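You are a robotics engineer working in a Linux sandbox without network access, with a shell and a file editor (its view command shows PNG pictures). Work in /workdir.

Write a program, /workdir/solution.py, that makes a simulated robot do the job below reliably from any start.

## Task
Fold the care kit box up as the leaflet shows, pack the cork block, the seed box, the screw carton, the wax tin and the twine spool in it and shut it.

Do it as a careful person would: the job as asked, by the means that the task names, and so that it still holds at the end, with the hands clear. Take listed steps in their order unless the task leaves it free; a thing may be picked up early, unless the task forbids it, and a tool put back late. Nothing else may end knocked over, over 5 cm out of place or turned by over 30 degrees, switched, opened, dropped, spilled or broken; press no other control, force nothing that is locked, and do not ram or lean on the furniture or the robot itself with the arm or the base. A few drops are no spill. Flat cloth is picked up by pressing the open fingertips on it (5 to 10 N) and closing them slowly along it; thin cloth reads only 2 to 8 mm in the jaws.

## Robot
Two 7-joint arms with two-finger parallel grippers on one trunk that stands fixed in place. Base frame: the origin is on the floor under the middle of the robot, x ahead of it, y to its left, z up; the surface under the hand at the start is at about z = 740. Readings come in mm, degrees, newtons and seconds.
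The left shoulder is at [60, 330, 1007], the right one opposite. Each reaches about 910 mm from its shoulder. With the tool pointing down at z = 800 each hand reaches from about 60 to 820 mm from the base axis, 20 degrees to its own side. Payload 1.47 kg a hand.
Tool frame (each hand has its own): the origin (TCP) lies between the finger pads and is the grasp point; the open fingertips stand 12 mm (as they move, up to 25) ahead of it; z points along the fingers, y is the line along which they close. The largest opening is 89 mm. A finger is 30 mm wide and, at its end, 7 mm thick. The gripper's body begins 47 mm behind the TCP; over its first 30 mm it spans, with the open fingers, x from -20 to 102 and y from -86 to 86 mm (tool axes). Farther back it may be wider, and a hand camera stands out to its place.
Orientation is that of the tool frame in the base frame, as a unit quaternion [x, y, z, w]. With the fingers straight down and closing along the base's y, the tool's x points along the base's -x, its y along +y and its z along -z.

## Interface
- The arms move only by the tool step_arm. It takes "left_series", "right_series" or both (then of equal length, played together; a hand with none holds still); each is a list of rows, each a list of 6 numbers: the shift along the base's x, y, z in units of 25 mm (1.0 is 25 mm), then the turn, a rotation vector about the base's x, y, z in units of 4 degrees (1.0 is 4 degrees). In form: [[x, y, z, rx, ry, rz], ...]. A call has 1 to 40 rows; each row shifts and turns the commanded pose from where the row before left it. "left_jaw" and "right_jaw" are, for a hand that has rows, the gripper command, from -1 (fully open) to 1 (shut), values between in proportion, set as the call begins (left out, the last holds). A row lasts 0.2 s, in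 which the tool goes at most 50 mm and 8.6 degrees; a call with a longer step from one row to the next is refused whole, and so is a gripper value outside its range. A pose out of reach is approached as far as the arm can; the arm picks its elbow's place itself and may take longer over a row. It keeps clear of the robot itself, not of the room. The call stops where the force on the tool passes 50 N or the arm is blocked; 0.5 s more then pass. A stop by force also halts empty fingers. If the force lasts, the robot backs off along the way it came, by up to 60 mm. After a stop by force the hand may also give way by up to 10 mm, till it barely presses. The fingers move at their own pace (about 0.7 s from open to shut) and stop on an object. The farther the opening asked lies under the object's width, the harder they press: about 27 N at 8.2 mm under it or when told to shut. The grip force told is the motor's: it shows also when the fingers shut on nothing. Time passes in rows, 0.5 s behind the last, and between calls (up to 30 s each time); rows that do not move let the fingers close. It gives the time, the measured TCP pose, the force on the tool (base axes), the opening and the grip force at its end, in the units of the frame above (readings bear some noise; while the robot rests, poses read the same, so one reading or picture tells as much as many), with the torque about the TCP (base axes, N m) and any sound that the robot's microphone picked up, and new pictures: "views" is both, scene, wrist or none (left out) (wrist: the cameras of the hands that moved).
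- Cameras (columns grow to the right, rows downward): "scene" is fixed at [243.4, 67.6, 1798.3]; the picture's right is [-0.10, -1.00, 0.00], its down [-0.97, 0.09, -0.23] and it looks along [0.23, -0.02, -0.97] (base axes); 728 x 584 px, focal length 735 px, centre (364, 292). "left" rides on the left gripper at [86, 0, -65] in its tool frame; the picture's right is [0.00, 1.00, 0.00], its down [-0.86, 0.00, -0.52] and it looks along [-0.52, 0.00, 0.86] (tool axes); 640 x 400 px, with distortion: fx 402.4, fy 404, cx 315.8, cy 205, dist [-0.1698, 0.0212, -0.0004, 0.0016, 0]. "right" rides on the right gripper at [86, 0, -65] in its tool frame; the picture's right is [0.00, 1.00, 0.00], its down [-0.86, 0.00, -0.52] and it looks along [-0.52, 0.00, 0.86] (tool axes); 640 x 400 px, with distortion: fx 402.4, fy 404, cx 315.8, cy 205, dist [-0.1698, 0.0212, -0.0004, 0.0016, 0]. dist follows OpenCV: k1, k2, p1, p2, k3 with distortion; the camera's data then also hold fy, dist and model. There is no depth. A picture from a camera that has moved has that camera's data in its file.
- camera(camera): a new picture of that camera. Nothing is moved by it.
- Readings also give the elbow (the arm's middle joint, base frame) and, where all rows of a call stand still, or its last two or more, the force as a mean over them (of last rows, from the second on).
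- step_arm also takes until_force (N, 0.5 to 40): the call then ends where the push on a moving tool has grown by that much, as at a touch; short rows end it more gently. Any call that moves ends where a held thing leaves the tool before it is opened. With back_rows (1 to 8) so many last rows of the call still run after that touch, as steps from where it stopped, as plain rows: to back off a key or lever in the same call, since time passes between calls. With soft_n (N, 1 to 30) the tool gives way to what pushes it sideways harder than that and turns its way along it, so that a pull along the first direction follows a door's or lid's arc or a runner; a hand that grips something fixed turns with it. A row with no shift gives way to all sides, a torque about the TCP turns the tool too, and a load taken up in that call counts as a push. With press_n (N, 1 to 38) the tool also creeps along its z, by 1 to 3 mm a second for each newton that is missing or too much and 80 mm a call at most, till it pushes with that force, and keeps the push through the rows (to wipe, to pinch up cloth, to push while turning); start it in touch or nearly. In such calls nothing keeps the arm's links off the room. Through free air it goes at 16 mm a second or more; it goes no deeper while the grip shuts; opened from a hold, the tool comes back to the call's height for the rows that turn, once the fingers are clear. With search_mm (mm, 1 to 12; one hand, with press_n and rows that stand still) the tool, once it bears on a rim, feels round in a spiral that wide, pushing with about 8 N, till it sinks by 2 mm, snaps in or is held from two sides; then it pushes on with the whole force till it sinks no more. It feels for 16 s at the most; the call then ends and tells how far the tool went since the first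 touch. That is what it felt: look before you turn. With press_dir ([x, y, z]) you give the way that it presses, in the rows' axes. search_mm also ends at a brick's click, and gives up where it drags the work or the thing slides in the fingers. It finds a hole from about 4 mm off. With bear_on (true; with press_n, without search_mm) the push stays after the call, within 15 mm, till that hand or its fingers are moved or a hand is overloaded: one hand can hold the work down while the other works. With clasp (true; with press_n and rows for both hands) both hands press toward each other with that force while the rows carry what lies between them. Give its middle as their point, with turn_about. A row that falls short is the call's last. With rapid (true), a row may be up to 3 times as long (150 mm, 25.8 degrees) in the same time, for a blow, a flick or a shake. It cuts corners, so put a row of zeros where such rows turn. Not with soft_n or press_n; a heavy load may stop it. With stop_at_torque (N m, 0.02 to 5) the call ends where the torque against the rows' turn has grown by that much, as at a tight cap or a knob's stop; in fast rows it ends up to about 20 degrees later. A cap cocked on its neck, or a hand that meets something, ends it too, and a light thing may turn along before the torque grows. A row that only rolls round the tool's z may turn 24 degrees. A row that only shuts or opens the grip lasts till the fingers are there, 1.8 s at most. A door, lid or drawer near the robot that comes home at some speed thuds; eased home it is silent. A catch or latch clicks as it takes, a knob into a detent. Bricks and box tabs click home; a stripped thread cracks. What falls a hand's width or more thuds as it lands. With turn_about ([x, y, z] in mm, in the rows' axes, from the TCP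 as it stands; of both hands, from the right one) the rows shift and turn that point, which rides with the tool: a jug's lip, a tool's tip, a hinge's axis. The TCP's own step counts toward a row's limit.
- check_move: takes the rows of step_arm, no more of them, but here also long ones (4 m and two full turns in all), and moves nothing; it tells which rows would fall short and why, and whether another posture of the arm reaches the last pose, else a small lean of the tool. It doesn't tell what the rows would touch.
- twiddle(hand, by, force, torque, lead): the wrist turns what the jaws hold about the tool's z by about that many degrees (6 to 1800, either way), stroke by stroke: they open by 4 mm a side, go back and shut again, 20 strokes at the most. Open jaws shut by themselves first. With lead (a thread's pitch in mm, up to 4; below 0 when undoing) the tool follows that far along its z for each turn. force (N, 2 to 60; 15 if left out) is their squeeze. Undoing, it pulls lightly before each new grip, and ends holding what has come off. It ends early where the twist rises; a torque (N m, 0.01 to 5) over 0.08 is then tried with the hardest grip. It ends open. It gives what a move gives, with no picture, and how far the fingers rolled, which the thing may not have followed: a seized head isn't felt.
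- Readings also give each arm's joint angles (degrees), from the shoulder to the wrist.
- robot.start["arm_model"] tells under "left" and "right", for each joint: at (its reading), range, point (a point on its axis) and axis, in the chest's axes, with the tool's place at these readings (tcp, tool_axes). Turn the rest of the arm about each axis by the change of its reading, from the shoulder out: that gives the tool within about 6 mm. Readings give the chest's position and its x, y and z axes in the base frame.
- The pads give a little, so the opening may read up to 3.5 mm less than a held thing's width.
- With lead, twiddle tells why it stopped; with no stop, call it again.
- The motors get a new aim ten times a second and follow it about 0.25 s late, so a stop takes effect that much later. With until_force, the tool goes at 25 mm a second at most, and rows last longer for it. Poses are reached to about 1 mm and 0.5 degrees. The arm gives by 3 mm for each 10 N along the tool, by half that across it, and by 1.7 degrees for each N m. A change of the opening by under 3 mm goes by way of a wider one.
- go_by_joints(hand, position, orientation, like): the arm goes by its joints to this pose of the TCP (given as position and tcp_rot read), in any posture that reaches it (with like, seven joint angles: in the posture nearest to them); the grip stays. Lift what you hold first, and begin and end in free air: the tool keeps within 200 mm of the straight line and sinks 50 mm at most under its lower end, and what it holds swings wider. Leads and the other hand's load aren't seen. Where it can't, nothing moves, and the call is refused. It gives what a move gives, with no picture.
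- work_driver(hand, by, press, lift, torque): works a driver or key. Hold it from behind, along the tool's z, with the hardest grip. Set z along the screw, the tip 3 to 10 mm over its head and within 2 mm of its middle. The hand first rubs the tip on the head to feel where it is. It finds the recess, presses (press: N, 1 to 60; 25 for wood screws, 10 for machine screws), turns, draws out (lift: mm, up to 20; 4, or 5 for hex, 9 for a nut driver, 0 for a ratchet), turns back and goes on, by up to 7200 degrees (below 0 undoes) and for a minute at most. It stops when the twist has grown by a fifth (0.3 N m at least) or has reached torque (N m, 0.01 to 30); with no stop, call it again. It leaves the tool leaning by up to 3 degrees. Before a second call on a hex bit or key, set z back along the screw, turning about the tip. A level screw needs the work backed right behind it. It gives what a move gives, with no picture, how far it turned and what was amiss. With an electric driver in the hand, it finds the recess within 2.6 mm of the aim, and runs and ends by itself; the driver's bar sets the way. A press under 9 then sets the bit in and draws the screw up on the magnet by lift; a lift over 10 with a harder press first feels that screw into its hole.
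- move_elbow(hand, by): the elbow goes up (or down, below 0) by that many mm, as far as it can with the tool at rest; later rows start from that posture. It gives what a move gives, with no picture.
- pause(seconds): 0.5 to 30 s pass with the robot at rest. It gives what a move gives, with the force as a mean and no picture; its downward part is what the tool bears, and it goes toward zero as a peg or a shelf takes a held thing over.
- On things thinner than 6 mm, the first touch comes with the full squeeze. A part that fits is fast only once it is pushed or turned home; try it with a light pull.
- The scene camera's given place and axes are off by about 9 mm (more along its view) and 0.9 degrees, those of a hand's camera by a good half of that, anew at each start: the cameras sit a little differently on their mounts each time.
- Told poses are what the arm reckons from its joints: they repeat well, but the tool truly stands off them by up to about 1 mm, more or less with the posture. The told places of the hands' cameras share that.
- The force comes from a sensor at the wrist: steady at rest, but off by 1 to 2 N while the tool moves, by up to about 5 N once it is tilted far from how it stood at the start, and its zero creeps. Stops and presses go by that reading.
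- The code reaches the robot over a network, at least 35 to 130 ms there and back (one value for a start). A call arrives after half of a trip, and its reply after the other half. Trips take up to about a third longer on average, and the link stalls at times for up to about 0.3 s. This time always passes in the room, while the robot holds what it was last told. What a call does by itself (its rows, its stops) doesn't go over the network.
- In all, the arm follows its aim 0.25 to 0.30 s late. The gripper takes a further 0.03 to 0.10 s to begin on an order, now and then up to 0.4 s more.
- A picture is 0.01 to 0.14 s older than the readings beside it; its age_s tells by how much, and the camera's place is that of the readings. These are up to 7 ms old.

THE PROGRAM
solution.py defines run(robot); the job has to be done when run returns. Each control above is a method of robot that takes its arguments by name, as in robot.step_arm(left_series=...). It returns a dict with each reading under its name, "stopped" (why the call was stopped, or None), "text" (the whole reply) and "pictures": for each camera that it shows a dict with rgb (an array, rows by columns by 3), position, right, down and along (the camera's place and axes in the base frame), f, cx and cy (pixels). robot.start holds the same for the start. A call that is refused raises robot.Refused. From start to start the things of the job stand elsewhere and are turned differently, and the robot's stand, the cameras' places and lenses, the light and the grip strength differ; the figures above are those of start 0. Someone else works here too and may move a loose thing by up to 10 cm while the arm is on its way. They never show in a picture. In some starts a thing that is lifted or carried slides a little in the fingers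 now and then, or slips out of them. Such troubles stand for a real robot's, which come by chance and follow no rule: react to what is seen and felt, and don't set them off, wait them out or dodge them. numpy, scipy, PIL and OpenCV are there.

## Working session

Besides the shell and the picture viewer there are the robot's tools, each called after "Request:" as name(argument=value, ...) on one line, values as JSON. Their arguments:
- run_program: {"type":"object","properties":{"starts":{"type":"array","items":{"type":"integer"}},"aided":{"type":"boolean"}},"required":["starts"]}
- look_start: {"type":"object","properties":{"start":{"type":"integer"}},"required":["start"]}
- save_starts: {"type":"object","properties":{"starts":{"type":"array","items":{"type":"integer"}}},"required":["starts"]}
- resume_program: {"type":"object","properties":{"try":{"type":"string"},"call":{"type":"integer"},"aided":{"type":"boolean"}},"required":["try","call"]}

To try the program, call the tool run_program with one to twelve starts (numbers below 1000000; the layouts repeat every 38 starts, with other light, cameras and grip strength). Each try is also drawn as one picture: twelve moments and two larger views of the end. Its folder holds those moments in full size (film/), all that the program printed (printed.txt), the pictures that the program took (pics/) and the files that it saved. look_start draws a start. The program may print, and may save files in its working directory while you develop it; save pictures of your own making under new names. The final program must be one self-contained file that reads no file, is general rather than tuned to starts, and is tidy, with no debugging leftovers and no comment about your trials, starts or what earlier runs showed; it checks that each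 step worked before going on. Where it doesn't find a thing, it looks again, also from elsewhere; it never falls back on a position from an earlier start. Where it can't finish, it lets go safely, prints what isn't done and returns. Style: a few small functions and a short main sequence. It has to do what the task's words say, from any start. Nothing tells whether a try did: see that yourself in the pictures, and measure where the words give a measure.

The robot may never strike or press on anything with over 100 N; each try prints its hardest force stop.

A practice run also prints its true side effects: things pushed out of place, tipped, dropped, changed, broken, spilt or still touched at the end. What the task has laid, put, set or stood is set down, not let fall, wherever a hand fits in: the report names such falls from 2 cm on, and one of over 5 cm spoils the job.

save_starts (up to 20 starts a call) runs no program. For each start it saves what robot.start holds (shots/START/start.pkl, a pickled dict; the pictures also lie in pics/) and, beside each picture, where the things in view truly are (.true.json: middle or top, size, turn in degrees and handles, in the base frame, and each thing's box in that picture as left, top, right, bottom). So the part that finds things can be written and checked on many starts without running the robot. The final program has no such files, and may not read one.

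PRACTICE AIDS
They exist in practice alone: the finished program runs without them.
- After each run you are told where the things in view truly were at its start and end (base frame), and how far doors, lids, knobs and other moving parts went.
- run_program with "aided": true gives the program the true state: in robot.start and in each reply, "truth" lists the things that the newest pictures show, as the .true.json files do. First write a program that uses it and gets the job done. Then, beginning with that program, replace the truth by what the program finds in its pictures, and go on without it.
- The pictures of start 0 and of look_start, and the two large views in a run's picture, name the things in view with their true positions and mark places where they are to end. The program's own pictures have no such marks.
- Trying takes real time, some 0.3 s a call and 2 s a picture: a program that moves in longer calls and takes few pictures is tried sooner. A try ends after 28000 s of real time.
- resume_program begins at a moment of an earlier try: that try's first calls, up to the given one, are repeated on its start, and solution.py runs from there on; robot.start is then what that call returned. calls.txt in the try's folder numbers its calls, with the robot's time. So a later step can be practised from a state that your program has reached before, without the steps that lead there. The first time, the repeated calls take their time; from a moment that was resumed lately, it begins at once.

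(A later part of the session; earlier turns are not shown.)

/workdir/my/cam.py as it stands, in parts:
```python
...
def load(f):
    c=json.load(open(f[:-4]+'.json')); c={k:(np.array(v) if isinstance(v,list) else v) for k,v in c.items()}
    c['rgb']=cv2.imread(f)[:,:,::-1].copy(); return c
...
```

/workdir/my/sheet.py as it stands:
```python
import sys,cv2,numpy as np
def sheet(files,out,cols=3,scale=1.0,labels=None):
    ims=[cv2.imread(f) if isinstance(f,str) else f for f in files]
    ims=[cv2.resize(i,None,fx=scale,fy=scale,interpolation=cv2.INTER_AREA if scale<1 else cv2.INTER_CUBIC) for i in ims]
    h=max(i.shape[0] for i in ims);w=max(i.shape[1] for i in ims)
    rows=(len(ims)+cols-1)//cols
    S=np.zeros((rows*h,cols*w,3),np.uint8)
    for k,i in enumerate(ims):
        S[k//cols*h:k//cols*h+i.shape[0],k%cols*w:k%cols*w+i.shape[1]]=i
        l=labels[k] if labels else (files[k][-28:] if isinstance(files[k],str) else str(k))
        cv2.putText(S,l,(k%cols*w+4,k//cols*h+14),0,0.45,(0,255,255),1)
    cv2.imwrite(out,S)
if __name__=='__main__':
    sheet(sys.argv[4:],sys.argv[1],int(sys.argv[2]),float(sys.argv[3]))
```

View /workdir/runs/057_start9/film.png

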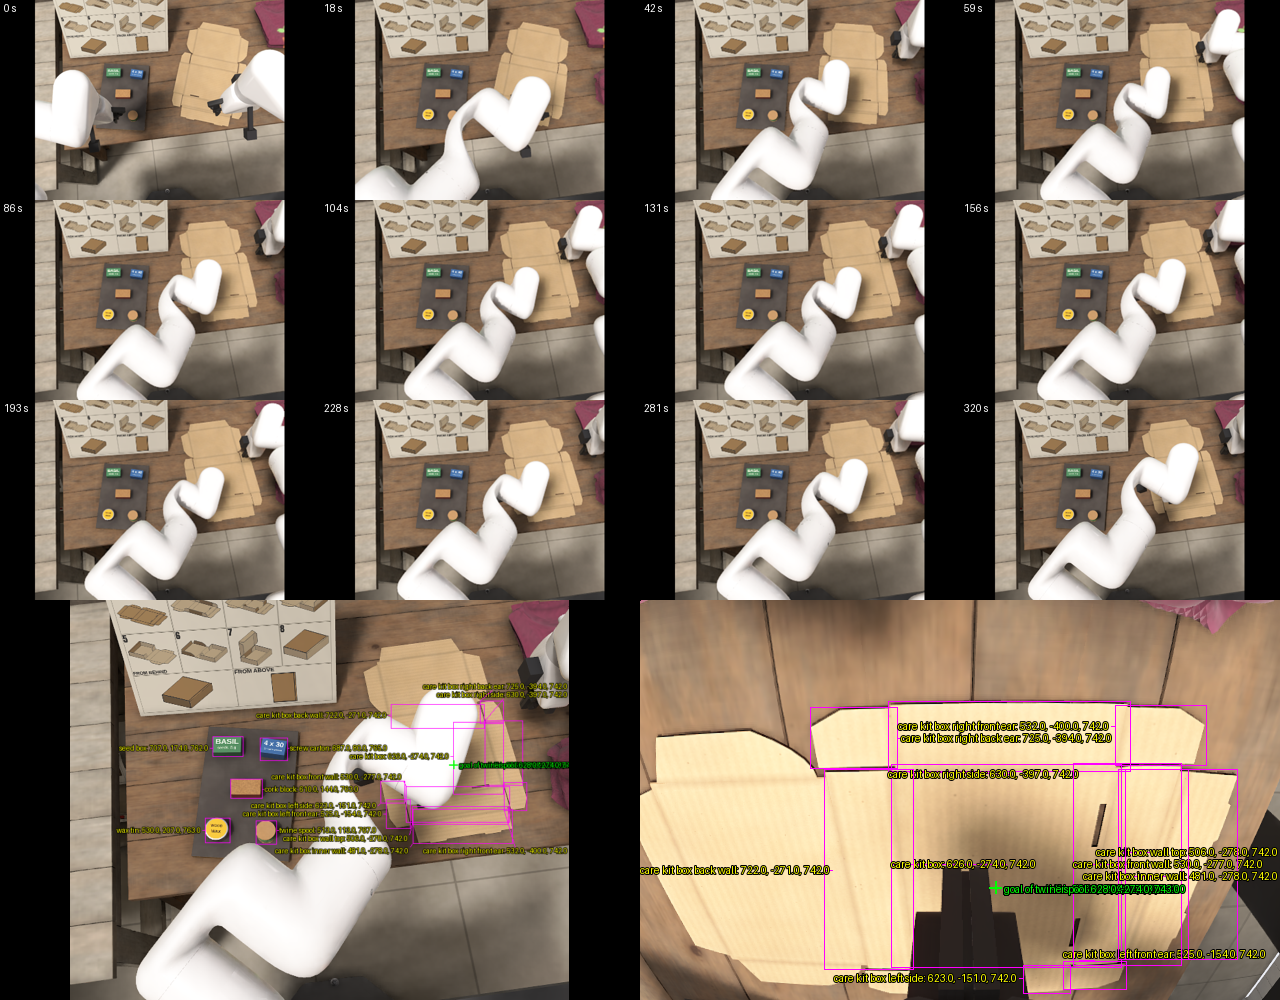

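```bash
cd /workdir; cat /tmp/t9.py; cat my/off.py; python3 - <<'E'
import pickle
s=pickle.load(open('runs/057_start9/state1.pkl','rb'))
print(s['ground']['edge'], s['ground']['wood'], s['box'])
E
python3 /tmp/t9.py 057_start9 057_start13 057_start24
```

```text
# offline survey + room maps
import sys; sys.path.insert(0,'/workdir/my')
from off import *; from sheet import sheet
import cv2
from multiprocessing import Pool
g={}; exec(source(),g)
def one(run):
    S=[(i,p) for i,p in shots(run) if 'survey' in i['where']][:9]
    mounts={h:np.zeros(6) for h in g['SIDE']}
    V=[mkview(g,i,p,mounts) for i,p in S]; T=V[-1].true
    b=g['search'](V,g['BLANK'][::2],g['Frame'](540,-100),320,range(-180,180,3),4)
    b=g['refine'](V,g['BLANK'],b,mounts,windows=(10,7,4,2.5,2))
    ag=[round(g['agreement']([v for v in V if v.hand==h],g['BLANK'],b),2) for h in g['SIDE']]
    G=g['Ground'](V,b)
    room=G.room; im=cv2.cvtColor(np.clip(room*4+128,0,255).astype(np.uint8),cv2.COLOR_GRAY2BGR); im[room<0]=(0,0,200)
    im=cv2.resize(im,None,fx=2,fy=2,interpolation=0)
    def dots(P,c):
        for p in P: cv2.circle(im,(int((p[1]+720)/2+1),int((p[0]-200)/2+1)),1,c,-1)
    t=V[-1].info['truth']['goods board']; F=g['Frame'](*t['centre'][:2],t['yaw']); C=F.point(g['SQUARE']*[95,140,0]); dots(C,(0,255,0))
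    out=[]
    for x,R,c in ((max(460,G.edge+50),'TRAY_ROOM',(255,0,0)),(max(400,G.edge-10),'LID_ROOM',(0,160,0)),(max(470,G.edge+78),'PACKING_ROOM',(0,160,200))):
        f=G.place(x,g[R]); dots(f.point(g[R]),c); P=np.abs(F.local(f.point(g[R]))[:,:2])-[95,140]
        out.append('%d,%d c%.0f b%.0f'%(f.x,f.y,G.clearance(f.point(g[R])).min(),np.linalg.norm(np.maximum(P,0),axis=1).min()+min(0,P.max(1).min())))
    print(run,err(g,b,T),ag,'edge',G.edge,'corner room',G.clearance(C),out)
    return np.ascontiguousarray(im[::-1,::-1])
with Pool(2) as P: sheet(P.map(one,sys.argv[1:]),'/tmp/s.png',2,1.0,sys.argv[1:])
import sys,glob,json,os,time
sys.path.insert(0,'/workdir/my')
import cam
def loadsrc(*parts):
    g={}
    for p in parts: exec(compile(open(p if '/' in p else f'/workdir/src/{p}.py').read(),p,'exec'),g)
    return g
def pics(run,lo=1,hi=9999):
    out=[]
    for f in sorted(glob.glob(f'/workdir/runs/{run}/pics/*.png')):
        n,h=os.path.basename(f)[:-4].split('_')
        if h in('left','right') and lo<=int(n)<=hi: out.append((int(n),h,cam.load(f)))
    return out
def true_things(n):
    T={}
    for c in ('scene','left','right'):
        for t in json.load(open(f'/workdir/shots/{n}/pics/000_{c}.true.json'))['things']: T[t['name']]=t
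    return T
import pickle,numpy as np
np.set_printoptions(precision=1,suppress=True,linewidth=200)
def source(): return ''.join(open(f).read() for f in sorted(glob.glob('/workdir/src/*.py')))
def shots(run):
    "[(info, picture)] of a hooked run"
    info=[json.loads(l) for l in open(f'/workdir/runs/{run}/pics.jsonl')];info=[i for i in info if i['hand']!='scene']
    P=pics(run);P=P[len(P)-len(info):]
    return [(i,p) for i,(n,h,p) in zip(info,P)]
def mkview(g,i,p,mounts):
    v=g['View'](p,i['hand'],mounts[i['hand']]);v.hide_fingers(np.array(i['pose'][0]),g['Rotation'].from_quat(i['pose'][1]).as_matrix(),i['pose'][2]);v.info=i
    t=i['truth']['care kit box'];v.true=g['Frame'](t['centre'][0],t['centre'][1],g['wrap'](t['yaw']+90));return v
def err(g,f,T): return np.r_[T.local(f.origin)[:2],g['wrap'](f.yaw-T.yaw)]
def state(run,k): return pickle.load(open(f'/workdir/runs/{run}/state{k}.pkl','rb'))
def draw(g,v,frame,edges=None,pts=None):
    import cv2
    im=np.ascontiguousarray(np.nan_to_num(v.rgb,nan=60)[...,::-1].astype(np.uint8))
    if edges is not None:
        o,s=g['trace'](v,edges,frame,3.5)
        for p,a,b in zip(v.pixels(frame.point(edges[:,:3])),o,s):
            if abs(p).max()<3000: cv2.circle(im,(int(p[0]),int(p[1])),2,(0,200,0) if abs(a)<1.8 else (0,0,255) if b else (255,0,0),-1)
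    if pts is not None:
        for p in v.pixels(frame.point(pts)).reshape(-1,2): cv2.circle(im,(int(p[0]),int(p[1])),1,(255,255,0),-1)
    return im
416.0 {'left': array([0.48287106, 0.01990032, 4.957153  ], dtype=float32), 'right': array([0.45791125, 0.01767492, 5.046546  ], dtype=float32)} (np.float64(617.1572986939555), np.float64(-219.0377730995738), np.float64(-19.998002869838512))
057_start9 [0.2 0.  0. ] [np.float64(1.0), np.float64(0.99)] edge 416.0 corner room [  0.8 -12.    0.8   8.8] ['466,-104 c-4 b-2', '406,-112 c-16 b-9', '494,-108 c-32 b-13']
057_start13 [-0.6 -0.3 -0.2] [np.float64(1.0), np.float64(0.95)] edge 412.0 corner room [12.   3.2  0.   3.2] ['462,-140 c54 b82', '402,-140 c57 b52', '490,-140 c68 b64']
057_start24 [-1.2 -0.2 -0.6] [np.float64(1.0), np.float64(1.0)] edge 412.0 corner room [-16.    0.    6.4   0. ] ['462,-248 c15 b9', '402,-228 c13 b12', '490,-212 c13 b12']
```

View /tmp/s.png

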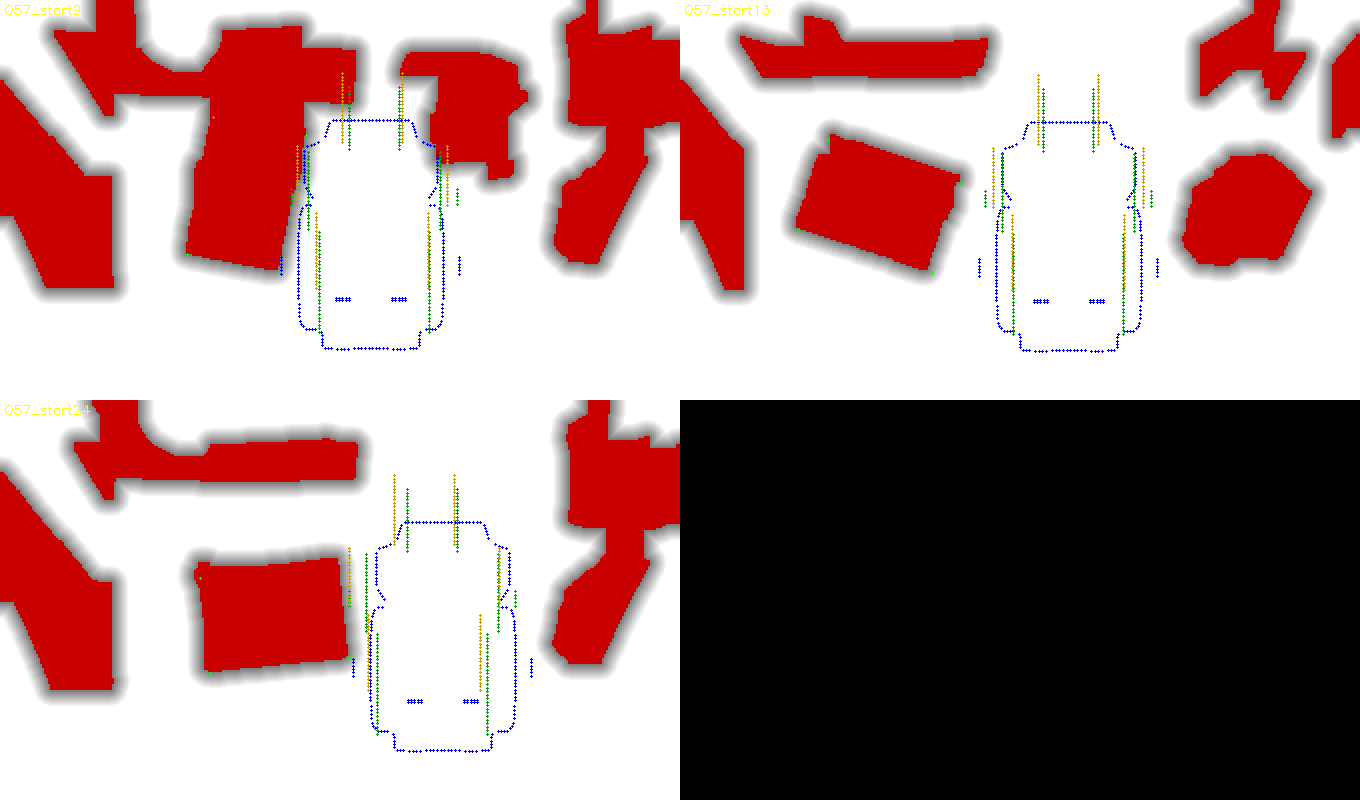

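```bash
cd /workdir; python3 my/sheet.py /tmp/a.png 3 0.65 $(ls runs/057_start9/pics/*.png | sed -n 4,12p); ls runs/057_start9/pics | head -14
```

```text
000_left.json
000_left.png
000_right.json
000_right.png
000_scene.json
000_scene.png
004_right.json
004_right.png
007_right.json
007_right.png
009_right.json
009_right.png
012_right.json
012_right.png
```

View /tmp/a.png

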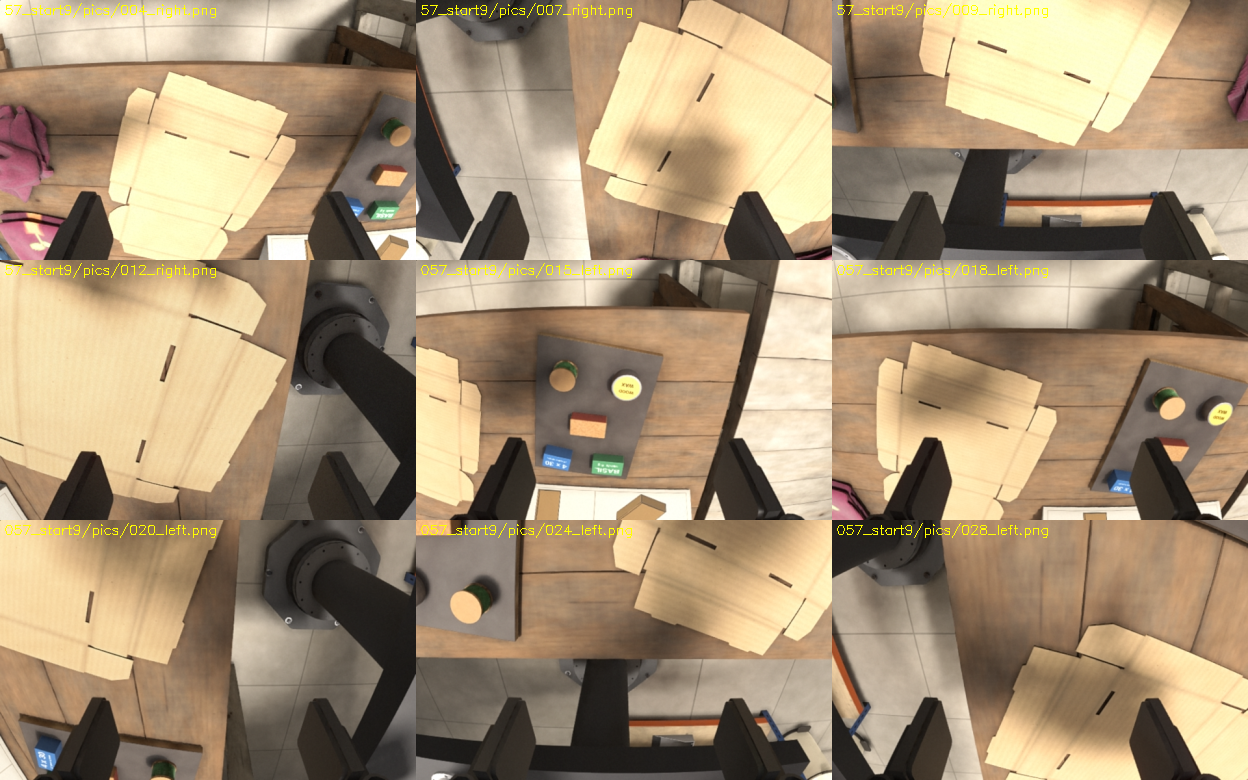

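```bash
cd /workdir; sed -n '/==== step 11/,$p' runs/057_start13/log.txt | cut -c1-420 | head -40; echo; sed -n '/==== step 3/,/==== step 4/p' runs/057_start24/log.txt | cut -c1-420 | head -40
```

```text
==== step 11 packing the cork block after call 233 t 450.8 04:23:43
234 t452 slide_tray<place_for_packing R [  19.1 -200.9  146.2] F[-0.2  0.2 -0.1] g0.0
235 t455 grip_front_wall<slide_tray<place_for_packing L [-70.1  70.5  65.3] F[ 0.5 -0.6  0.4] g34.4
236 t456 grip_front_wall<slide_tray<place_for_packing L [-69.9  70.1  20.5] F[ 0.6 -0.6  0. ] g34.4
237 t458 grip<grip_front_wall<slide_tray L [-70.9  69.5  20.1] F[ 1.3 -0.4  1.2] g9.7
238 t461 slide_tray<place_for_packing L [16.7 70.5 20.6] F[ 0.4 -1.5  2.1] g9.7 R [ 112.  -198.8  145.9] F[-0.3  0.3  0.3] g0.0
239 t462 grip<release_front_wall<slide_tray L [-71.2  70.1  19.7] F[ 0.7 -0.9 -0.1] g34.4
240 t464 release_front_wall<slide_tray<place_for_packing L [-20.3 189.9 145.7] F[ 0.7 -0.6 -0.2] g34.4
241 t466 locate<slide_tray<place_for_packing R [  19.5 -129.8  146.4] F[-0.2  0.3 -0.1] g0.0
242 look<locate<slide_tray PIC right box 489.0 -142.0 0.0 rlw=88 rs=89 rbe=84 ls=89 rfe=90 lfe=90 wt=84 l=8 llw=88
   recognise True err [ 0.9  1.1 -0.6] agree 1.00 was off [1. 2. 0.]
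243 t467 pack L [-19.3 190.  145.9] F[ 0.6 -0.8  0.2] g34.4
244 t468 locate<confirm<pack R [  20.5 -129.9  145.9] F[-0.5  0.2  0. ] g0.0
245 look<locate<confirm PIC right box 489.0 -142.0 0.0 rlw=88 rs=89 rbe=84 ls=89 rfe=90 lfe=90 wt=84 llw=88 lbe=85
   recognise True err [ 0.9  1.3 -0.6] agree 1.00 was off [ 0.9  1.1 -0.6]
246 t470 pack R [  20.2 -280.7  145.8] F[-0.3 -0.1 -0.2] g0.0
247 t478 look_for<aim<pick L [-62.9 290.7 229.2] F[ 0.8 -0.9  0.3] g88.8
248 look<look_for<aim PIC left box 489.0 -142.0 0.0 rs=89 rlw=88 rbe=84 rfe=90 ls=89 lfe=90 wt=84
   spot cork block True q0.90 err [3.5 0.5 2. ] floor 12.0 true [585.0, 235.0, 763.0] 0
   spot seed box True q0.98 err [ 2.  -0.5  0. ] floor 12.0 true [602.0, 135.0, 762.0] 0
   spot screw carton True q1.01 err [1.  0.5 0. ] floor 12.0 true [512.0, 166.0, 765.0] 0
   spot wax tin False q0.00 err False floor 12.0 true [658.0, 306.0, 763.0] 0
   spot twine spool True q0.70 err [ 0. -2.  0.] floor 12.0 true [567.0, 336.0, 767.0] 0
249 t487 aim<pick<pack L [ 78.4 368.2 154.2] F[ 0.5 -0.8  0.1] g88.8
250 t489 aim<pick<pack L [ 95.5 377.7 146.3] F[ 0.7 -1.  -0.4] g88.8
251 t490 aim<pick<pack L [ 93.5 377.1  99.1] F[ 0.5 -0.9  0.3] g88.8
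252 t491 look<aim<pick L [ 93.5 376.9  99.4] F[ 0.7 -1.1  0. ] g88.8
253 look<aim<pick PIC left box 489.0 -142.0 0.0 rs=89 rlw=88 rbe=84 rfe=90 llw=88 ls=89 lbe=85
   spot cork block True q0.94 err [ 1.5  0.  -1. ] floor 12.0 true [585.0, 235.0, 763.0] 0
254 t492 pick<pack L [ 93.  377.4  58.3] F[ 0.2 -0.5 -0.3] g51.9
255 t495 pick<pack L [ 92.8 375.8  14.2] F[ 0.4 -1.  -0.1] g51.9
256 t497 grip<pick<pack L [ 92.8 375.8  14.6] F[ 0.4 -1.   0.3] g34.0
257 t498 carry<pick<pack L [ 92.4 376.7  57.2] F[ 0.8 -1.  -0.3] g34.0
258 t500 carry<put<pack L [-19.3 191.   58.7] F[ 0.5 -0.4 -0.2] g34.0
259 t502 carry<put<pack L [-20.3 188.9  58. ] F[ 0.8 -0.6 -0.3] g34.0 j3=-78
260 t503 carry<put<pack L [-21.9 122.2  57.2] F[ 0.6 -1.2 -0.3] g34.0 j3=-99 !! left hand out of reach, approached as far as the arm can: row 4 (row 4: joint 7 at its end (1 is at the shoulder); short by 21.0 mm and 0.0 degrees)
TROUBLE Trouble('the cork block has left the hand') carry<put<pack
261 t504 let_go<let_go R [  19.7 -280.5  146. ] F[-0.5  0.1 -0.1] g0.0
262 t506 let_go<let_go L [-21.8 122.1  44.3] F[ 0.2 -0.7  1.8] g34.0 j3=-97 !! stopped in row 6 (left hand): the force on the tool changed by as much as was asked; the commanded pose now lies on the row's line, as far along as the tool got
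263 t508 grip<let_go<let_go L [-22.4 122.6  44.3] F[ 0.7 -1.  -0.3] g46.1 j3=-97

==== step 3 folding the left ears after call 66 t 122.1 04:15:27
67 t124 ease_off<pin<fold_ears R [ -1.4 -46.9  14.4] F[ 0.3 -0.   0.2] g0.0
68 t126 pin<fold_ears L [  0.8 135.4 147.3] F[0.2 0.2 0.4] g0.0 R [  0.9 -43.8  67. ] F[0. 0. 0.] g0.0
69 t126 locate<confirm<pin L [ -0.4 135.  145.8] F[0.9 0.3 0. ] g0.0
70 look<locate<confirm PIC left box 473.0 -254.0 2.0 rs=83 rbe=-9 rfe=-9 ls=83 lbe=-8
   recognise True err [-0.1 -0.6  0.1] agree 0.90 was off [ 1.1 -0.4  0.1]
71 t128 pin<fold_ears R [ -0.3 -44.6   8.3] F[ 0.4 -0.1  0.2] g0.0
72 t131 press<bear_on<bear_on R [ -1.1 -45.2   2. ] F[-7.3 -1.2 39.8] g0.0
73 t132 locate<confirm<pin L [ -0.2 134.8 145.9] F[0.  0.4 0.2] g0.0
74 look<locate<confirm PIC left box 473.0 -254.0 2.0 rs=83 rfe=-9 rbe=-9 ls=83 lbe=-8
   recognise True err [ 0.5 -0.6  0.1] agree 0.90 was off [-0.1 -0.6  0.1]
75 t135 sweep_ear<fold_ears L [-103.9  140.2   10.8] F[0.8 0.4 0.5] g0.0
76 t138 sweep_ear<fold_ears L [-79.2  63.   11. ] F[-0.5 -0.1  0.7] g0.0 !! left hand out of reach, approached as far as the arm can: row 11 (row 11: the arm would meet the other arm; short by 4.0 mm and 0.0 degrees)
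TROUBLE Trouble('the place is out of reach') move<go<sweep_ear<fold_ears
77 t139 let_go<let_go L [-79.   63.1  71.7] F[0.2 0.4 0.3] g0.0 !! left hand out of reach, approached as far as the arm can: row 4 (row 4: the arm would meet the other arm; short by 17.0 mm and 0.0 degrees)
78 t140 let_go<let_go L [-79.1  63.2  71.2] F[0.2 0.3 0.1] g0.0 !! left hand out of reach, approached as far as the arm can: row 1 (row 1: the arm would meet the other arm; short by 19.0 mm and 0.0 degrees)
79 t141 let_go<let_go L [-79.1  63.2  71.2] F[-0.1  0.4  0.3] g0.0 !! left hand out of reach, approached as far as the arm can: row 1 (row 1: the arm would meet the other arm; short by 19.0 mm and 0.0 degrees)
80 t142 ease_off<let_go<let_go R [  1.6 -44.9  15.5] F[ 0.   0.2 -0.1] g0.0
81 t144 let_go<let_go R [ -0.7 -44.7 145.2] F[-0.  -0.1  0. ] g0.0
82 t146 pin<fold_ears L [ -0.4 134.9 145.8] F[0.2 0.3 0. ] g0.0 R [ -0.4 -45.1  66.2] F[ 0.1  0.1 -0.1] g0.0
83 t147 locate<confirm<pin L [ -0.4 134.9 145.8] F[0.2 0.3 0.1] g0.0
84 look<locate<confirm PIC left box 474.0 -254.0 2.0 rs=83 rbe=-9 rfe=-9 ls=77 lfe=51
   recognise True err [-0.5 -0.3  0.1] agree 0.90 was off [-0.5 -0.6  0.1]
85 t149 pin<fold_ears R [  0.5 -44.8   7.8] F[-0.  -0.1 -0.1] g0.0
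86 t151 press<bear_on<bear_on R [ -1.2 -44.9   2.1] F[-7.2 -1.6 39.7] g0.0
87 t152 locate<confirm<pin L [  0.6 135.4 146.8] F[0.  0.2 0.4] g0.0
88 look<locate<confirm PIC left box 474.0 -254.0 2.0 rs=83 rfe=-9 rbe=-9 ls=77 lfe=51
   recognise True err [ 0.2  0.  -0. ] agree 0.90 was off [-0.5 -0.3  0.1]
89 t155 sweep_ear<fold_ears L [-105.5  140.7    9.3] F[0.1 0.6 0.1] g0.0
90 t159 sweep_ear<fold_ears L [-76.   61.6  12. ] F[-0.7  0.6 -0.2] g0.0 !! left hand out of reach, approached as far as the arm can: row 12 (row 12: the arm would meet the other arm; short by 6.0 mm and 0.0 degrees)
TROUBLE Trouble('the place is out of reach') move<go<sweep_ear<fold_ears
91 t160 let_go<let_go L [-75.2  61.9  70.6] F[0.5 0.6 0.1] g0.0 !! left hand out of reach, approached as far as the arm can: row 4 (row 4: the arm would meet the other arm; short by 18.0 mm and 0.0 degrees)
92 t161 let_go<let_go L [-75.2  61.9  70.4] F[0.4 0.5 0.3] g0.0 !! left hand out of reach, approached as far as the arm can: row 1 (row 1: the arm would meet the other arm; short by 19.0 mm and 0.0 degrees)
93 t162 let_go<let_go L [-75.2  61.9  70.4] F[0.4 0.5 0.2] g0.0 !! left hand out of reach, approached as far as the arm can: row 1 (row 1: the arm would meet the other arm; short by 19.0 mm and 0.0 degrees)
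94 t163 ease_off<let_go<let_go R [  1.7 -45.1  15. ] F[ 0.   0.1 -0.1] g0.0
95 t165 let_go<let_go R [ -0.  -44.8 145.9] F[0.5 0.1 0. ] g0.0
96 t166 pin<fold_ears L [ -0.5 134.3 146.2] F[ 0.1 -0.  -0.4] g0.0 R [ -0.4 -44.7  65.7] F[ 0.2  0.1 -0.2] g0.0
97 t168 locate<confirm<pin L [  0.4 135.7 146.4] F[0.4 0.3 0.1] g0.0
98 look<locate<confirm PIC left box 475.0 -254.0 2.0 rs=83 rbe=-9 rfe=-9 ls=74 lfe=56
   recognise True err [-0.4  0.4 -0.1] agree 0.90 was off [-0.8  0.  -0. ]
```

```bash
cd /workdir; sed -n 250,266p runs/057_start13/calls.txt | cut -c1-400; python3 - <<'E'
import pickle,pprint
s=pickle.load(open('shots/0/start.pkl','rb'))
pprint.pprint(s['arm_model'])
E
grep -l -i "arm_model" my/*.py
```

```text
250 489.1 s step_arm
251 490.1 s step_arm
252 491.1 s move_elbow
253 491.2 s camera
254 492.5 s step_arm
255 494.9 s step_arm
256 496.6 s step_arm
257 497.8 s step_arm
258 500.2 s step_arm
259 501.8 s step_arm
260 503.3 s step_arm
261 504.2 s step_arm
262 505.9 s step_arm
263 507.6 s step_arm
264 509.4 s step_arm
265 510.4 s step_arm
266 512.0 s step_arm
{'left': {'at': [37.6, -21.22, -15.16, 120.2, -5.46, 80.22, -155.73],
          'axis': [[0.0, 0.0, -1.0],
                   [0.6101, 0.7923, 0.0],
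                   [0.2867, -0.2208, -0.9322],
                   [0.3956, 0.9135, -0.0947],
                   [-0.8983, 0.4064, 0.1671],
                   [0.412, 0.9112, -0.0009],
                   [-0.0022, 0.002, 1.0]],
          'point': [[60.0, 330.0, 0.0],
                    [60.0, 330.0, 0.0],
                    [-24.0, 394.7, 273.1],
                    [21.8, 376.8, 291.5],
                    [344.3, 239.0, 310.3],
                    [344.3, 239.0, 310.3],
                    [413.7, 207.5, 213.5]],
          'range': [[-175.0, 175.0],
                    [-116.0, 118.0],
                    [-175.0, 175.0],
                    [-3.0, 181.0],
                    [-175.0, 175.0],
                    [-95.0, 178.0],
                    [-175.0, 175.0]],
          'slides': [False, False, False, False, False, False, False],
          'tcp': [414.1, 207.2, 63.7],
          'tool_axes': [[-1.0, 0.0011, -0.0022],
                        [0.0011, 1.0, -0.002],
                        [0.0022, -0.002, -1.0]]},
 'right': {'at': [82.26, -29.48, -48.43, 120.18, -21.9, 80.92, -138.71],
           'axis': [[0.0, 0.0, 1.0],
                    [-0.9909, 0.1347, 0.0],
                    [-0.0663, -0.4876, 0.8705],
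                    [-0.5697, 0.7348, 0.3682],
                    [0.7415, 0.6528, -0.1554],
                    [-0.6608, 0.7506, -0.0003],
                    [0.0021, 0.0015, -1.0]],
           'point': [[60.0, -330.0, 0.0],
                     [60.0, -330.0, 0.0],
                     [40.6, -472.9, 255.1],
                     [83.6, -448.1, 272.2],
                     [365.0, -238.9, 290.0],
                     [365.0, -238.9, 290.0],
                     [422.3, -188.5, 193.2]],
           'range': [[-175.0, 175.0],
                     [-116.0, 118.0],
                     [-175.0, 175.0],
                     [-3.0, 181.0],
                     [-175.0, 175.0],
                     [-95.0, 178.0],
                     [-175.0, 175.0]],
           'slides': [False, False, False, False, False, False, False],
           'tcp': [422.6, -188.3, 43.4],
           'tool_axes': [[-1.0, -0.0012, -0.0021],
                         [-0.0012, 1.0, 0.0015],
                         [0.0021, 0.0015, -1.0]]}}
my/close_ok.py
my/e1.py
my/lib.py
```

```bash
cd /workdir; for r in 19 24 14; do echo "#### $r"; sed -n '/==== step 12/,/==== step 13/p' runs/057_start$r/log.txt | cut -c1-170 | sed 's/ rs=.*//; s/ rlw=.*//' | head -48; done; grep -h "meet the other" runs/05[2-7]*/log.txt | cut -c1-60 | sort | uniq -c | head -20
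```

```text
#### 19
==== step 12 packing the seed box after call 264 t 491.2 04:24:42
265 t492 pack L [-19.1 190.7 146.3] F[-0.1 -0.  -0.4] g40.8
266 t494 locate<confirm<pack R [  20.2 -129.1  145.3] F[-0.   0.4 -0.1] g0.0
267 t494 look<locate<confirm R [  20.4 -129.6  145.4] F[-0.1  0.3 -0.5] g0.0
268 look<locate<confirm PIC right box 489.0 -206.0 0.0
   recognise True err [-0.5  1.3 -0.7] agree 1.00 was off [-0.4  1.2 -0.8]
269 t497 pack R [  20.3 -279.7  146.2] F[-0.   0.5 -0.2] g0.0
270 t501 aim<pick<pack L [ 22.6 227.7 146.1] F[-0.1  0.4 -0.2] g88.7
271 t502 aim<pick<pack L [ 22.4 227.7 100.3] F[-0.1  0.2 -0.3] g88.7
272 look<aim<pick PIC left box 489.0 -206.0 0.0 ls=89 llw=88 lbe=85 lfe=90
   spot seed box True q1.00 err [-1.  1. -1.] floor 12.0 true [515.0, 23.0, 762.0] 0
273 t503 aim<pick<pack L [ 22.5 228.4 145.8] F[-0.1  0.2 -0.3] g88.7
274 t504 aim<pick<pack L [ 22.2 229.2 100.3] F[0.3 0.3 0. ] g88.7
275 look<aim<pick PIC left box 489.0 -206.0 0.0 ls=89 llw=88 lbe=85 lfe=90
   spot seed box True q0.99 err [-1.   1.5 -1. ] floor 12.0 true [515.0, 23.0, 762.0] 0
276 t506 pick<pack L [ 22.9 229.3  58.2] F[0.5 1.  0. ] g54.1
277 t508 pick<pack L [ 21.6 229.5  13.8] F[ 0.1  0.1 -0.2] g54.1
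278 t510 grip<pick<pack L [ 21.5 229.7  13.7] F[-0.1  0.1 -0.2] g0.0
TROUBLE Trouble('the seed box is not in the hand') pick<pack
279 t511 let_go<let_go R [  20.  -280.3  146.1] F[ 0.2  0.8 -0.1] g0.0
280 t513 let_go<let_go L [ 21.5 230.1 146.1] F[-0.4  0.2 -0.4] g0.0
281 t514 pack L [-19.7 189.1 145.3] F[-0.2 -0.1 -0.3] g0.0
282 t516 locate<confirm<pack R [  19.7 -129.6  146.9] F[0.1 0.5 0.3] g0.0
283 t517 look<locate<confirm R [  20.1 -129.1  146.4] F[-0.   0.9 -0.3] g0.0
284 look<locate<confirm PIC right box 489.0 -206.0 0.0
   recognise True err [-0.2  1.3 -0.8] agree 1.00 was off [-0.5  1.3 -0.7]
285 t519 pack R [  19.8 -280.5  145.9] F[ 0.1  0.2 -0.1] g0.0
286 t522 look_for<aim<pick L [-64.2 354.  230.5] F[-0.1  0.1 -0.3] g88.7
287 look<look_for<aim PIC left box 489.0 -206.0 0.0
   spot seed box True q1.02 err [-0.5 -1.5 -1. ] floor 12.0 true [577.0, 47.0, 762.0] 0
   spot twine spool True q0.68 err [ 7.  -3.5  0. ] floor 12.0 true [688.0, 131.0, 767.0] 0
288 t531 aim<pick<pack L [ 84.9 251.3 147.8] F[0.2 0.2 0.5] g88.7
289 t532 aim<pick<pack L [ 83.5 252.  100.6] F[0.1 0.2 0.3] g88.7
290 look<aim<pick PIC left box 489.0 -206.0 0.0 llw=88 ls=89 lbe=85
   spot seed box True q0.99 err [ 2.   1.5 -1. ] floor 12.0 true [577.0, 47.0, 762.0] 0
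291 t533 aim<pick<pack L [ 87.1 253.7 145.9] F[-0.   0.2 -0.5] g88.7
292 t534 aim<pick<pack L [ 86.9 255.4  99.6] F[-0.2  0.6  0. ] g88.7
293 look<aim<pick PIC left box 489.0 -206.0 0.0 llw=88 ls=89 lbe=85
   spot seed box True q0.99 err [ 2.   1.5 -1. ] floor 12.0 true [577.0, 47.0, 762.0] 0
294 t536 pick<pack L [ 86.8 254.2  58. ] F[-0.1  0.3 -0.3] g53.6
295 t538 pick<pack L [ 86.4 254.1  14.1] F[-0.   0.3 -0.1] g53.6
296 t540 grip<pick<pack L [ 86.5 254.3  14.2] F[-0.   0.1  0. ] g35.2
297 t541 carry<pick<pack L [ 86.1 254.7  58.2] F[-0.1  0.2 -0.4] g35.2
298 t543 carry<put<pack L [-20.  190.   57.6] F[-0.2 -0.1 -0.4] g35.2
299 t551 carry<put<pack L [-19.8 189.5  57.8] F[-0.   0.3 -0.5] g35.2
300 t554 carry<put<pack L [-22.2 -55.7  57.4] F[-0.1  0.1 -0.6] g35.2
301 t557 put<pack L [-22.6 -55.2   6.8] F[-0.2  0.1  0.4] g35.2 !! stopped in row 15 (left hand): the force on the tool changed by as much as was asked; the commanded pos
302 t559 grip<put<pack L [-22.6 -55.2   6.8] F[-0.   0.1 -0.2] g43.2
#### 24
==== step 12 packing the seed box after call 290 t 541.4 04:25:57
291 t542 pack L [-20.1 189.8 146. ] F[ 0.2  0.3 -0.3] g40.8
292 t544 locate<confirm<pack R [  19.7 -129.6  145.9] F[-0.1  0.3  0. ] g0.0
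293 t545 look<locate<confirm R [  19.6 -130.   145.8] F[-0.1  0.3  0.1] g0.0
294 look<locate<confirm PIC right box 491.0 -214.0 0.0
   recognise True err [ 1.   1.9 -0.3] agree 1.00 was off [ 1.1  1.7 -0.3]
295 t547 pack R [  20.3 -280.1  146. ] F[-0.2  0.2  0. ] g0.0
296 t549 aim<pick<pack L [ 10.8 387.6 146.5] F[0.3 0.4 0. ] g88.7
297 t550 aim<pick<pack L [ 11.4 387.5 100. ] F[0.4 0.4 0.4] g88.7
298 look<aim<pick PIC left box 491.0 -214.0 0.0
   spot seed box True q0.99 err [0. 0. 0.] floor 12.0 true [504.0, 175.0, 762.0] 0
299 t551 pick<pack L [  9.7 386.4  57.2] F[ 0.5  0.1 -0.2] g53.7
300 t554 pick<pack L [ 10.  387.6  13.7] F[ 0.2  0.3 -0.2] g53.7
301 t556 grip<pick<pack L [  9.1 387.7  14.9] F[ 0.5  0.  -0.3] g0.0
TROUBLE Trouble('the seed box is not in the hand') pick<pack
302 t556 let_go<let_go R [  20.2 -280.   146.1] F[-0.2  0.3 -0.1] g0.0
303 t558 let_go<let_go L [  9.4 387.7 145.3] F[ 0.1  0.1 -0.1] g0.0
304 t560 pack L [-19.9 190.  145.7] F[0.5 0.2 0. ] g0.0
305 t562 locate<confirm<pack R [  19.9 -130.5  146.2] F[-0.1  0.4  0.2] g0.0
306 t563 look<locate<confirm R [  19.9 -130.4  146.4] F[-0.2  0.4  0.1] g0.0
307 look<locate<confirm PIC right box 491.0 -214.0 0.0
   recognise True err [ 0.9  1.9 -0.3] agree 1.00 was off [ 1.   1.9 -0.3]
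308 t564 pack R [  20.4 -279.7  146.2] F[-0.1  0.4  0.1] g0.0
309 t568 look_for<aim<pick L [-63.4 361.5 230.2] F[-0.   0.4  0. ] g88.7
310 look<look_for<aim PIC left box 491.0 -214.0 0.0
   spot seed box True q1.02 err [ 1.5 -0.5  1. ] floor 12.0 true [521.0, 80.0, 762.0] 0
   spot twine spool False q0.00 err False floor 12.0 true [618.0, 6.0, 767.0] 0
311 t570 aim<pick<pack L [ 28.3 291.3 144.5] F[ 0.4  0.3 -0.6] g88.7
312 t572 aim<pick<pack L [ 29.6 291.5 100.9] F[ 0.4  0.2 -0.1] g88.7
313 look<aim<pick PIC left box 491.0 -214.0 0.0 ls=89 llw=86
   spot seed box True q0.99 err [1.5 0.  0. ] floor 12.0 true [521.0, 80.0, 762.0] 0
314 t573 pick<pack L [ 28.8 293.3  57.8] F[ 0.5  0.1 -0.3] g54.1
315 t576 pick<pack L [ 28.8 292.   14.3] F[ 0.4  0.2 -0.2] g54.1
316 t577 grip<pick<pack L [ 28.7 292.1  14.4] F[-0.   0.2 -0.1] g35.4
317 t578 carry<pick<pack L [ 29.  291.9  58. ] F[0.2 0.2 0. ] g35.4
318 t580 carry<put<pack L [-19.4 191.1  57.7] F[ 0.7  0.4 -0.3] g35.4
319 t581 carry<put<pack L [-20.9 189.5  57.5] F[-0.1  0.4 -0.5] g35.4
320 t584 carry<put<pack L [-20.8 -55.3  58.8] F[0.6 0.2 0. ] g35.4
321 t587 put<pack L [-22.9 -55.8   8.3] F[0.6 0.5 0.3] g35.4 !! stopped in row 15 (left hand): the force on the tool changed by as much as was asked; the commanded pose n
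322 t589 grip<put<pack L [-23.  -55.7   8.3] F[0.2 0.2 0. ] g43.2
323 t592 put<pack L [-19.6 190.1 145.9] F[0.2 0.2 0. ] g43.2
==== step 13 packing the screw carton after call 323 t 591.5 04:27:12
#### 14
==== step 12 packing the seed box after call 262 t 488.3 04:24:53
263 t489 pack L [-20.2 189.5 146. ] F[-0.3 -0.   0.4] g40.8
264 t491 locate<confirm<pack R [  20.  -131.6  146. ] F[0.7 0.2 0.7] g0.0
265 look<locate<confirm PIC right box 470.0 -140.0 0.0
   recognise True err [ 0.6 -0.3 -0.2] agree 1.00 was off [-0.2  0.3 -0.1]
266 t494 pack R [  20.  -279.   145.7] F[-0.2  0.5 -0.1] g0.0
267 t498 aim<pick<pack L [-51.9 233.3 145.7] F[-0.2 -0.3  0.3] g88.4
268 t499 aim<pick<pack L [-52.6 232.6 100.5] F[-0.5 -0.3  0.5] g88.4
269 look<aim<pick PIC left box 470.0 -140.0 0.0 ls=89 lfe=90 lbe=85
   spot seed box True q0.96 err [-0.5 -1.5  0. ] floor 12.0 true [419.0, 94.0, 762.0] 0
270 t500 aim<pick<pack L [-52.9 232.7 145.5] F[-0.1 -0.2  0. ] g88.4
271 t501 aim<pick<pack L [-52.7 232.7  99.8] F[ 0.1 -0.1  0.2] g88.4
272 look<aim<pick PIC left box 470.0 -140.0 0.0 ls=89 lfe=90 lbe=85
   spot seed box True q0.97 err [-0.5 -1.5  0. ] floor 12.0 true [419.0, 94.0, 762.0] 0
273 t503 aim<pick<pack L [-52.8 233.2 145.7] F[-0.4 -0.2  0.4] g88.4
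274 t504 aim<pick<pack L [-53.2 231.9 140.1] F[-0.3 -0.3  0.3] g88.4
275 look<aim<pick PIC left box 470.0 -140.0 0.0 ls=89 lfe=90
   spot seed box True q0.99 err [ 0. -2.  0.] floor 12.0 true [419.0, 94.0, 762.0] 0
276 t505 aim<pick<pack L [-52.1 232.4 146.1] F[-0.5 -0.1  0.2] g88.4
277 t506 aim<pick<pack L [-53.2 231.9 179.6] F[-0.6  0.1  0. ] g88.4
278 look<aim<pick PIC left box 470.0 -140.0 0.0 ls=89
   spot seed box True q0.94 err [ 0.  -1.5  0. ] floor 12.0 true [419.0, 94.0, 762.0] 0
TROUBLE Trouble("the seed box doesn't show from close by") aim<pick<pack
279 t508 let_go<let_go R [  20.1 -279.   145.7] F[-0.1  0.3  0.1] g0.0
280 t508 let_go<let_go L [-52.8 231.9 180. ] F[-0.2 -0.   0.2] g88.4
281 t510 pack L [-19.8 190.2 146.7] F[ 0.  -0.1  0.2] g88.4
282 t512 locate<confirm<pack R [  20.1 -129.6  146.5] F[ 0.6  0.6 -0.1] g0.0
283 look<locate<confirm PIC right box 470.0 -140.0 0.0
   recognise True err [ 0.2  0.5 -0.1] agree 1.00 was off [ 0.6 -0.3 -0.2]
284 t513 pack R [  20.1 -280.2  145.7] F[0.9 0.2 0.4] g0.0
285 t517 look_for<aim<pick L [-40.2 290.1 229.9] F[-0.1 -0.3  0.3] g88.4
286 look<look_for<aim PIC left box 470.0 -140.0 0.0
   spot seed box True q0.97 err [-0.5 -1.   0. ] floor 12.0 true [419.0, 94.0, 762.0] 0
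287 t520 aim<pick<pack L [-51.8 232.4 144.7] F[-0.3 -0.3  0.4] g88.4
288 t522 aim<pick<pack L [-52.4 232.7 100.2] F[-0.2 -0.1  0.2] g88.4
289 look<aim<pick PIC left box 470.0 -140.0 0.0 ls=89 lfe=90 lbe=85
   spot seed box True q0.96 err [-0.5 -2.   1. ] floor 12.0 true [419.0, 94.0, 762.0] 0
290 t524 pick<pack L [-52.1 231.2  57.5] F[-0.2 -0.   0.1] g53.6
291 t526 pick<pack L [-52.4 231.1  14.4] F[-0.7 -0.1  0.3] g53.6
292 t528 grip<pick<pack L [-52.1 231.   14.9] F[-0.8  0.1  0.6] g35.2
293 t529 carry<pick<pack L [-51.6 231.9  57.7] F[-0.4 -0.2  0. ] g35.2
294 t530 carry<put<pack L [-19.9 190.4  58.3] F[-0.6  0.4  0. ] g35.2
295 t534 carry<put<pack L [-19.9 189.8  57.8] F[-0.3  0.3  0. ] g35.2
296 t536 carry<put<pack L [-22.  -55.8  58.1] F[-0.   0.2  0. ] g35.2
297 t540 put<pack L [-22.7 -56.9   6.1] F[-0.5  0.1  0.9] g35.2 !! stopped in row 15 (left hand): the force on the tool changed by as much as was asked; the commanded pos
298 t542 grip<put<pack L [-22.6 -56.9   6.1] F[-0.3 -0.   0.6] g43.2
299 t544 put<pack L [-20.  191.  145.7] F[-0.6 -0.1  0.3] g43.2
==== step 13 packing the screw carton after call 299 t 544.2 04:26:20
      1 76 t138 sweep_ear<fold_ears L [-79.2  63.   11. ] F[-0.5 -0.
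      1 77 t139 let_go<let_go L [-79.   63.1  71.7] F[0.2 0.4 0.3] g
      1 78 t140 let_go<let_go L [-79.1  63.2  71.2] F[0.2 0.3 0.1] g
      1 79 t141 let_go<let_go L [-79.1  63.2  71.2] F[-0.1  0.4  0.3
      1 90 t159 sweep_ear<fold_ears L [-76.   61.6  12. ] F[-0.7  0.
      1 91 t160 let_go<let_go L [-75.2  61.9  70.6] F[0.5 0.6 0.1] g
      1 92 t161 let_go<let_go L [-75.2  61.9  70.4] F[0.4 0.5 0.3] g
      1 93 t162 let_go<let_go L [-75.2  61.9  70.4] F[0.4 0.5 0.2] g
```

```bash
cd /workdir; sed -n '/==== step 6/,$p' runs/057_start23/log.txt | cut -c1-200 | head -48; ls runs/057_start23/pics/*.png | tail -22
```

```text
==== step 6 locking the front wall after call 119 t 231.6 04:18:31
120 t233 ease_off<pin<raise_front_wall L [46.7 73.1  3.8] F[0.3 0.  0.2] g0.0
121 t234 pin<raise_front_wall<lock_front_wall L [48.3 72.1 66.3] F[ 0.3 -0.1 -0.4] g0.0 R [  60.4 -130.5  145.6] F[-0.3 -0.1 -0.8] g0.0
122 t236 locate<confirm<pin R [  59.2 -129.3  146.5] F[-0.3 -0.2 -0.4] g0.0
123 look<locate<confirm PIC right box 470.0 -124.0 -1.0 lbe=82 ls=79 lfe=82 rbe=83 rs=81 fw=3
   recognise True err [-2.2  2.2 -0.1] agree 0.66 was off [1.2 0.6 0. ]
124 t238 pin<raise_front_wall<lock_front_wall L [48.2 71.8  8.5] F[0.1 0.4 0.4] g0.0
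125 t240 press<bear_on<bear_on L [46.1 73.9  2.3] F[ 0.2  2.8 38.4] g0.0
126 t242 locate<confirm<pin R [  59.8 -129.7  144.9] F[ 0.  -0.2 -0.6] g0.0
127 look<locate<confirm PIC right box 470.0 -124.0 -1.0 lbe=82 ls=79 lfe=82 rbe=83 rs=81 fw=3
   recognise True err [-1.5  2.1 -0.1] agree 0.63 was off [-2.2  2.2 -0.1]
128 t244 raise_front_wall<lock_front_wall R [-100.6  -55.1    2.2] F[ 0.3 -0.2  0.1] g88.8
129 t245 raise_front_wall<lock_front_wall R [-93.4 -53.   -1.3] F[-2.  -1.8  2.5] g64.0
   shows True 5/5
130 t249 press<raise_front_wall<lock_front_wall R [-67.3 -55.2  25.1] F[-8.2 -4.3  1.6] g65.6
131 t250 raise_front_wall<lock_front_wall R [-42.4 -52.8  22.2] F[-3.8 -1.9  2.1] g64.8
132 t252 raise_front_wall<lock_front_wall R [-43.6 -53.4   1.8] F[-4.3 -2.2  9.4] g66.8
133 t254 press<bear_on<bear_on R [-40.9 -52.9  -4.5] F[-0.9 -3.1 22.6] g67.2
134 t256 ease_off<locate<roll_inner_wall L [45.1 74.   3.5] F[ 0.3  0.5 -0.2] g0.0
135 t258 locate<roll_inner_wall<lock_front_wall L [ 60.1 128.5 145.7] F[0.6 0.  0.1] g0.0
136 look<locate<roll_inner_wall PIC left box 473.0 -126.0 0.0 rfe=92 fw=82 iw=5 wt=69 rs=82 rbe=82 lfe=93 lbe=82
   recognise True err [1.1 0.1 0.3] agree 0.90 was off [-4.4  4.1 -1.1]
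137 t260 roll_inner_wall<lock_front_wall L [-66.5 100.2 100.3] F[-0.1  0.4  0. ] g50.0
138 t261 roll_inner_wall<lock_front_wall L [-67.2  78.2  73.2] F[ 0.5  0.4 -0.3] g50.0
139 t266 roll_inner_wall<lock_front_wall L [-69.9  76.5   1.1] F[1.1 0.4 3.8] g50.4
140 t268 roll_inner_wall<lock_front_wall L [-64.7  77.1   3.2] F[2.1 0.4 2.3] g30.0
141 t269 roll_inner_wall<lock_front_wall L [-67.3  77.2   3.7] F[-2.2  2.6  4.3] g24.0
142 t270 ease_off<pinch_tabs_home<lock_front_wall R [-48.1 -47.9  -2.9] F[-2.  -0.5  2.4] g64.4 !! stopped in row 3 (right hand): the held thing left the tool; the commanded pose is now the measured o
143 t271 pinch_tabs_home<lock_front_wall R [-63.9 -53.8   3.6] F[0.8 1.3 2.1] g26.4
144 t273 pinch_tabs_home<lock_front_wall L [-68.8  77.2   3.6] F[-0.7 -0.5  0.6] g9.2 R [-68.6 -53.7   3.6] F[2.1 1.1 1.5] g9.2
145 t274 pinch_tabs_home<lock_front_wall L [-69.9  76.7   3.6] F[-1.7 -0.8  0.5] g9.2 R [-71.  -53.6   4. ] F[ 1.5  1.6 -0.1] g9.2
146 t276 pinch_tabs_home<lock_front_wall L [-70.   77.5   3.9] F[ 0.3 -0.1 -0.2] g35.2 R [-71.7 -54.3   3.3] F[-0.2  0.  -0.1] g35.2 !! heard: click, click
147 t278 rise<pinch_tabs_home<lock_front_wall L [-70.   77.3  66. ] F[-0.2  0.  -0.1] g35.2 R [-71.6 -54.1  66.1] F[ 0.3 -0.3 -0.8] g35.2
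148 t279 lock_front_wall L [ -0.2 189.1 145.7] F[ 0.4  0.4 -0.2] g35.2 R [  60.2 -130.6  146.2] F[ 0.1 -0.  -0.4] g35.2
149 t281 locate<lock_front_wall R [  59.4 -129.9  145.5] F[-0.1 -0.2 -0.3] g0.0
150 look<locate<lock_front_wall PIC right box 474.0 -127.0 0.0 rbe=82 rs=89 ls=89 lfe=90 lbe=82 rfe=90 wt=81
   recognise True err [-1.9  2.6 -0.5] agree 0.66 was off [0.1 1.1 0.3]
   shows False 0/26
TROUBLE Trouble("the tabs don't lock") lock_front_wall
151 t282 let_go<let_go R [  64.1 -130.3  146.9] F[ 0.1  0.1 -0.3] g0.0
152 t282 let_go<let_go L [ -0.2 188.1 145.7] F[ 0.5  0.3 -0.1] g35.2
153 t284 pin<raise_front_wall<lock_front_wall L [48.1 71.4 66.9] F[0.6 0.1 0.6] g0.0 R [  59.6 -130.   145.8] F[ 0.  -0.2 -0.5] g0.0
154 t286 locate<confirm<pin R [  59.7 -130.3  145.8] F[ 0.2 -0.4 -0.5] g0.0
155 look<locate<confirm PIC right box 474.0 -127.0 0.0 lbe=82 ls=89 lfe=90 wt=81 iw=98 rbe=82 fw=89 rs=89
   recognise True err [-2.   2.3 -0.4] agree 0.66 was off [-1.9  2.6 -0.5]
156 t287 pin<raise_front_wall<lock_front_wall L [48.8 72.2  8.3] F[0.4 0.4 0.2] g0.0
157 t290 press<bear_on<bear_on L [46.5 73.5  2.3] F[ 0.2  3.5 38.6] g0.0
158 t291 locate<confirm<pin R [  60.6 -130.5  146. ] F[-0.5 -0.4 -0.7] g0.0
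runs/057_start23/pics/090_left.png
runs/057_start23/pics/095_left.png
runs/057_start23/pics/099_left.png
runs/057_start23/pics/109_left.png
runs/057_start23/pics/114_right.png
runs/057_start23/pics/118_right.png
runs/057_start23/pics/128_right.png
runs/057_start23/pics/132_right.png
runs/057_start23/pics/137_right.png
runs/057_start23/pics/146_right.png
runs/057_start23/pics/151_right.png
runs/057_start23/pics/155_right.png
runs/057_start23/pics/165_left.png
runs/057_start23/pics/181_right.png
runs/057_start23/pics/186_right.png
runs/057_start23/pics/190_right.png
runs/057_start23/pics/200_left.png
runs/057_start23/pics/215_right.png
runs/057_start23/pics/221_right.png
runs/057_start23/pics/225_right.png
runs/057_start23/pics/235_left.png
runs/057_start23/pics/250_right.png
```

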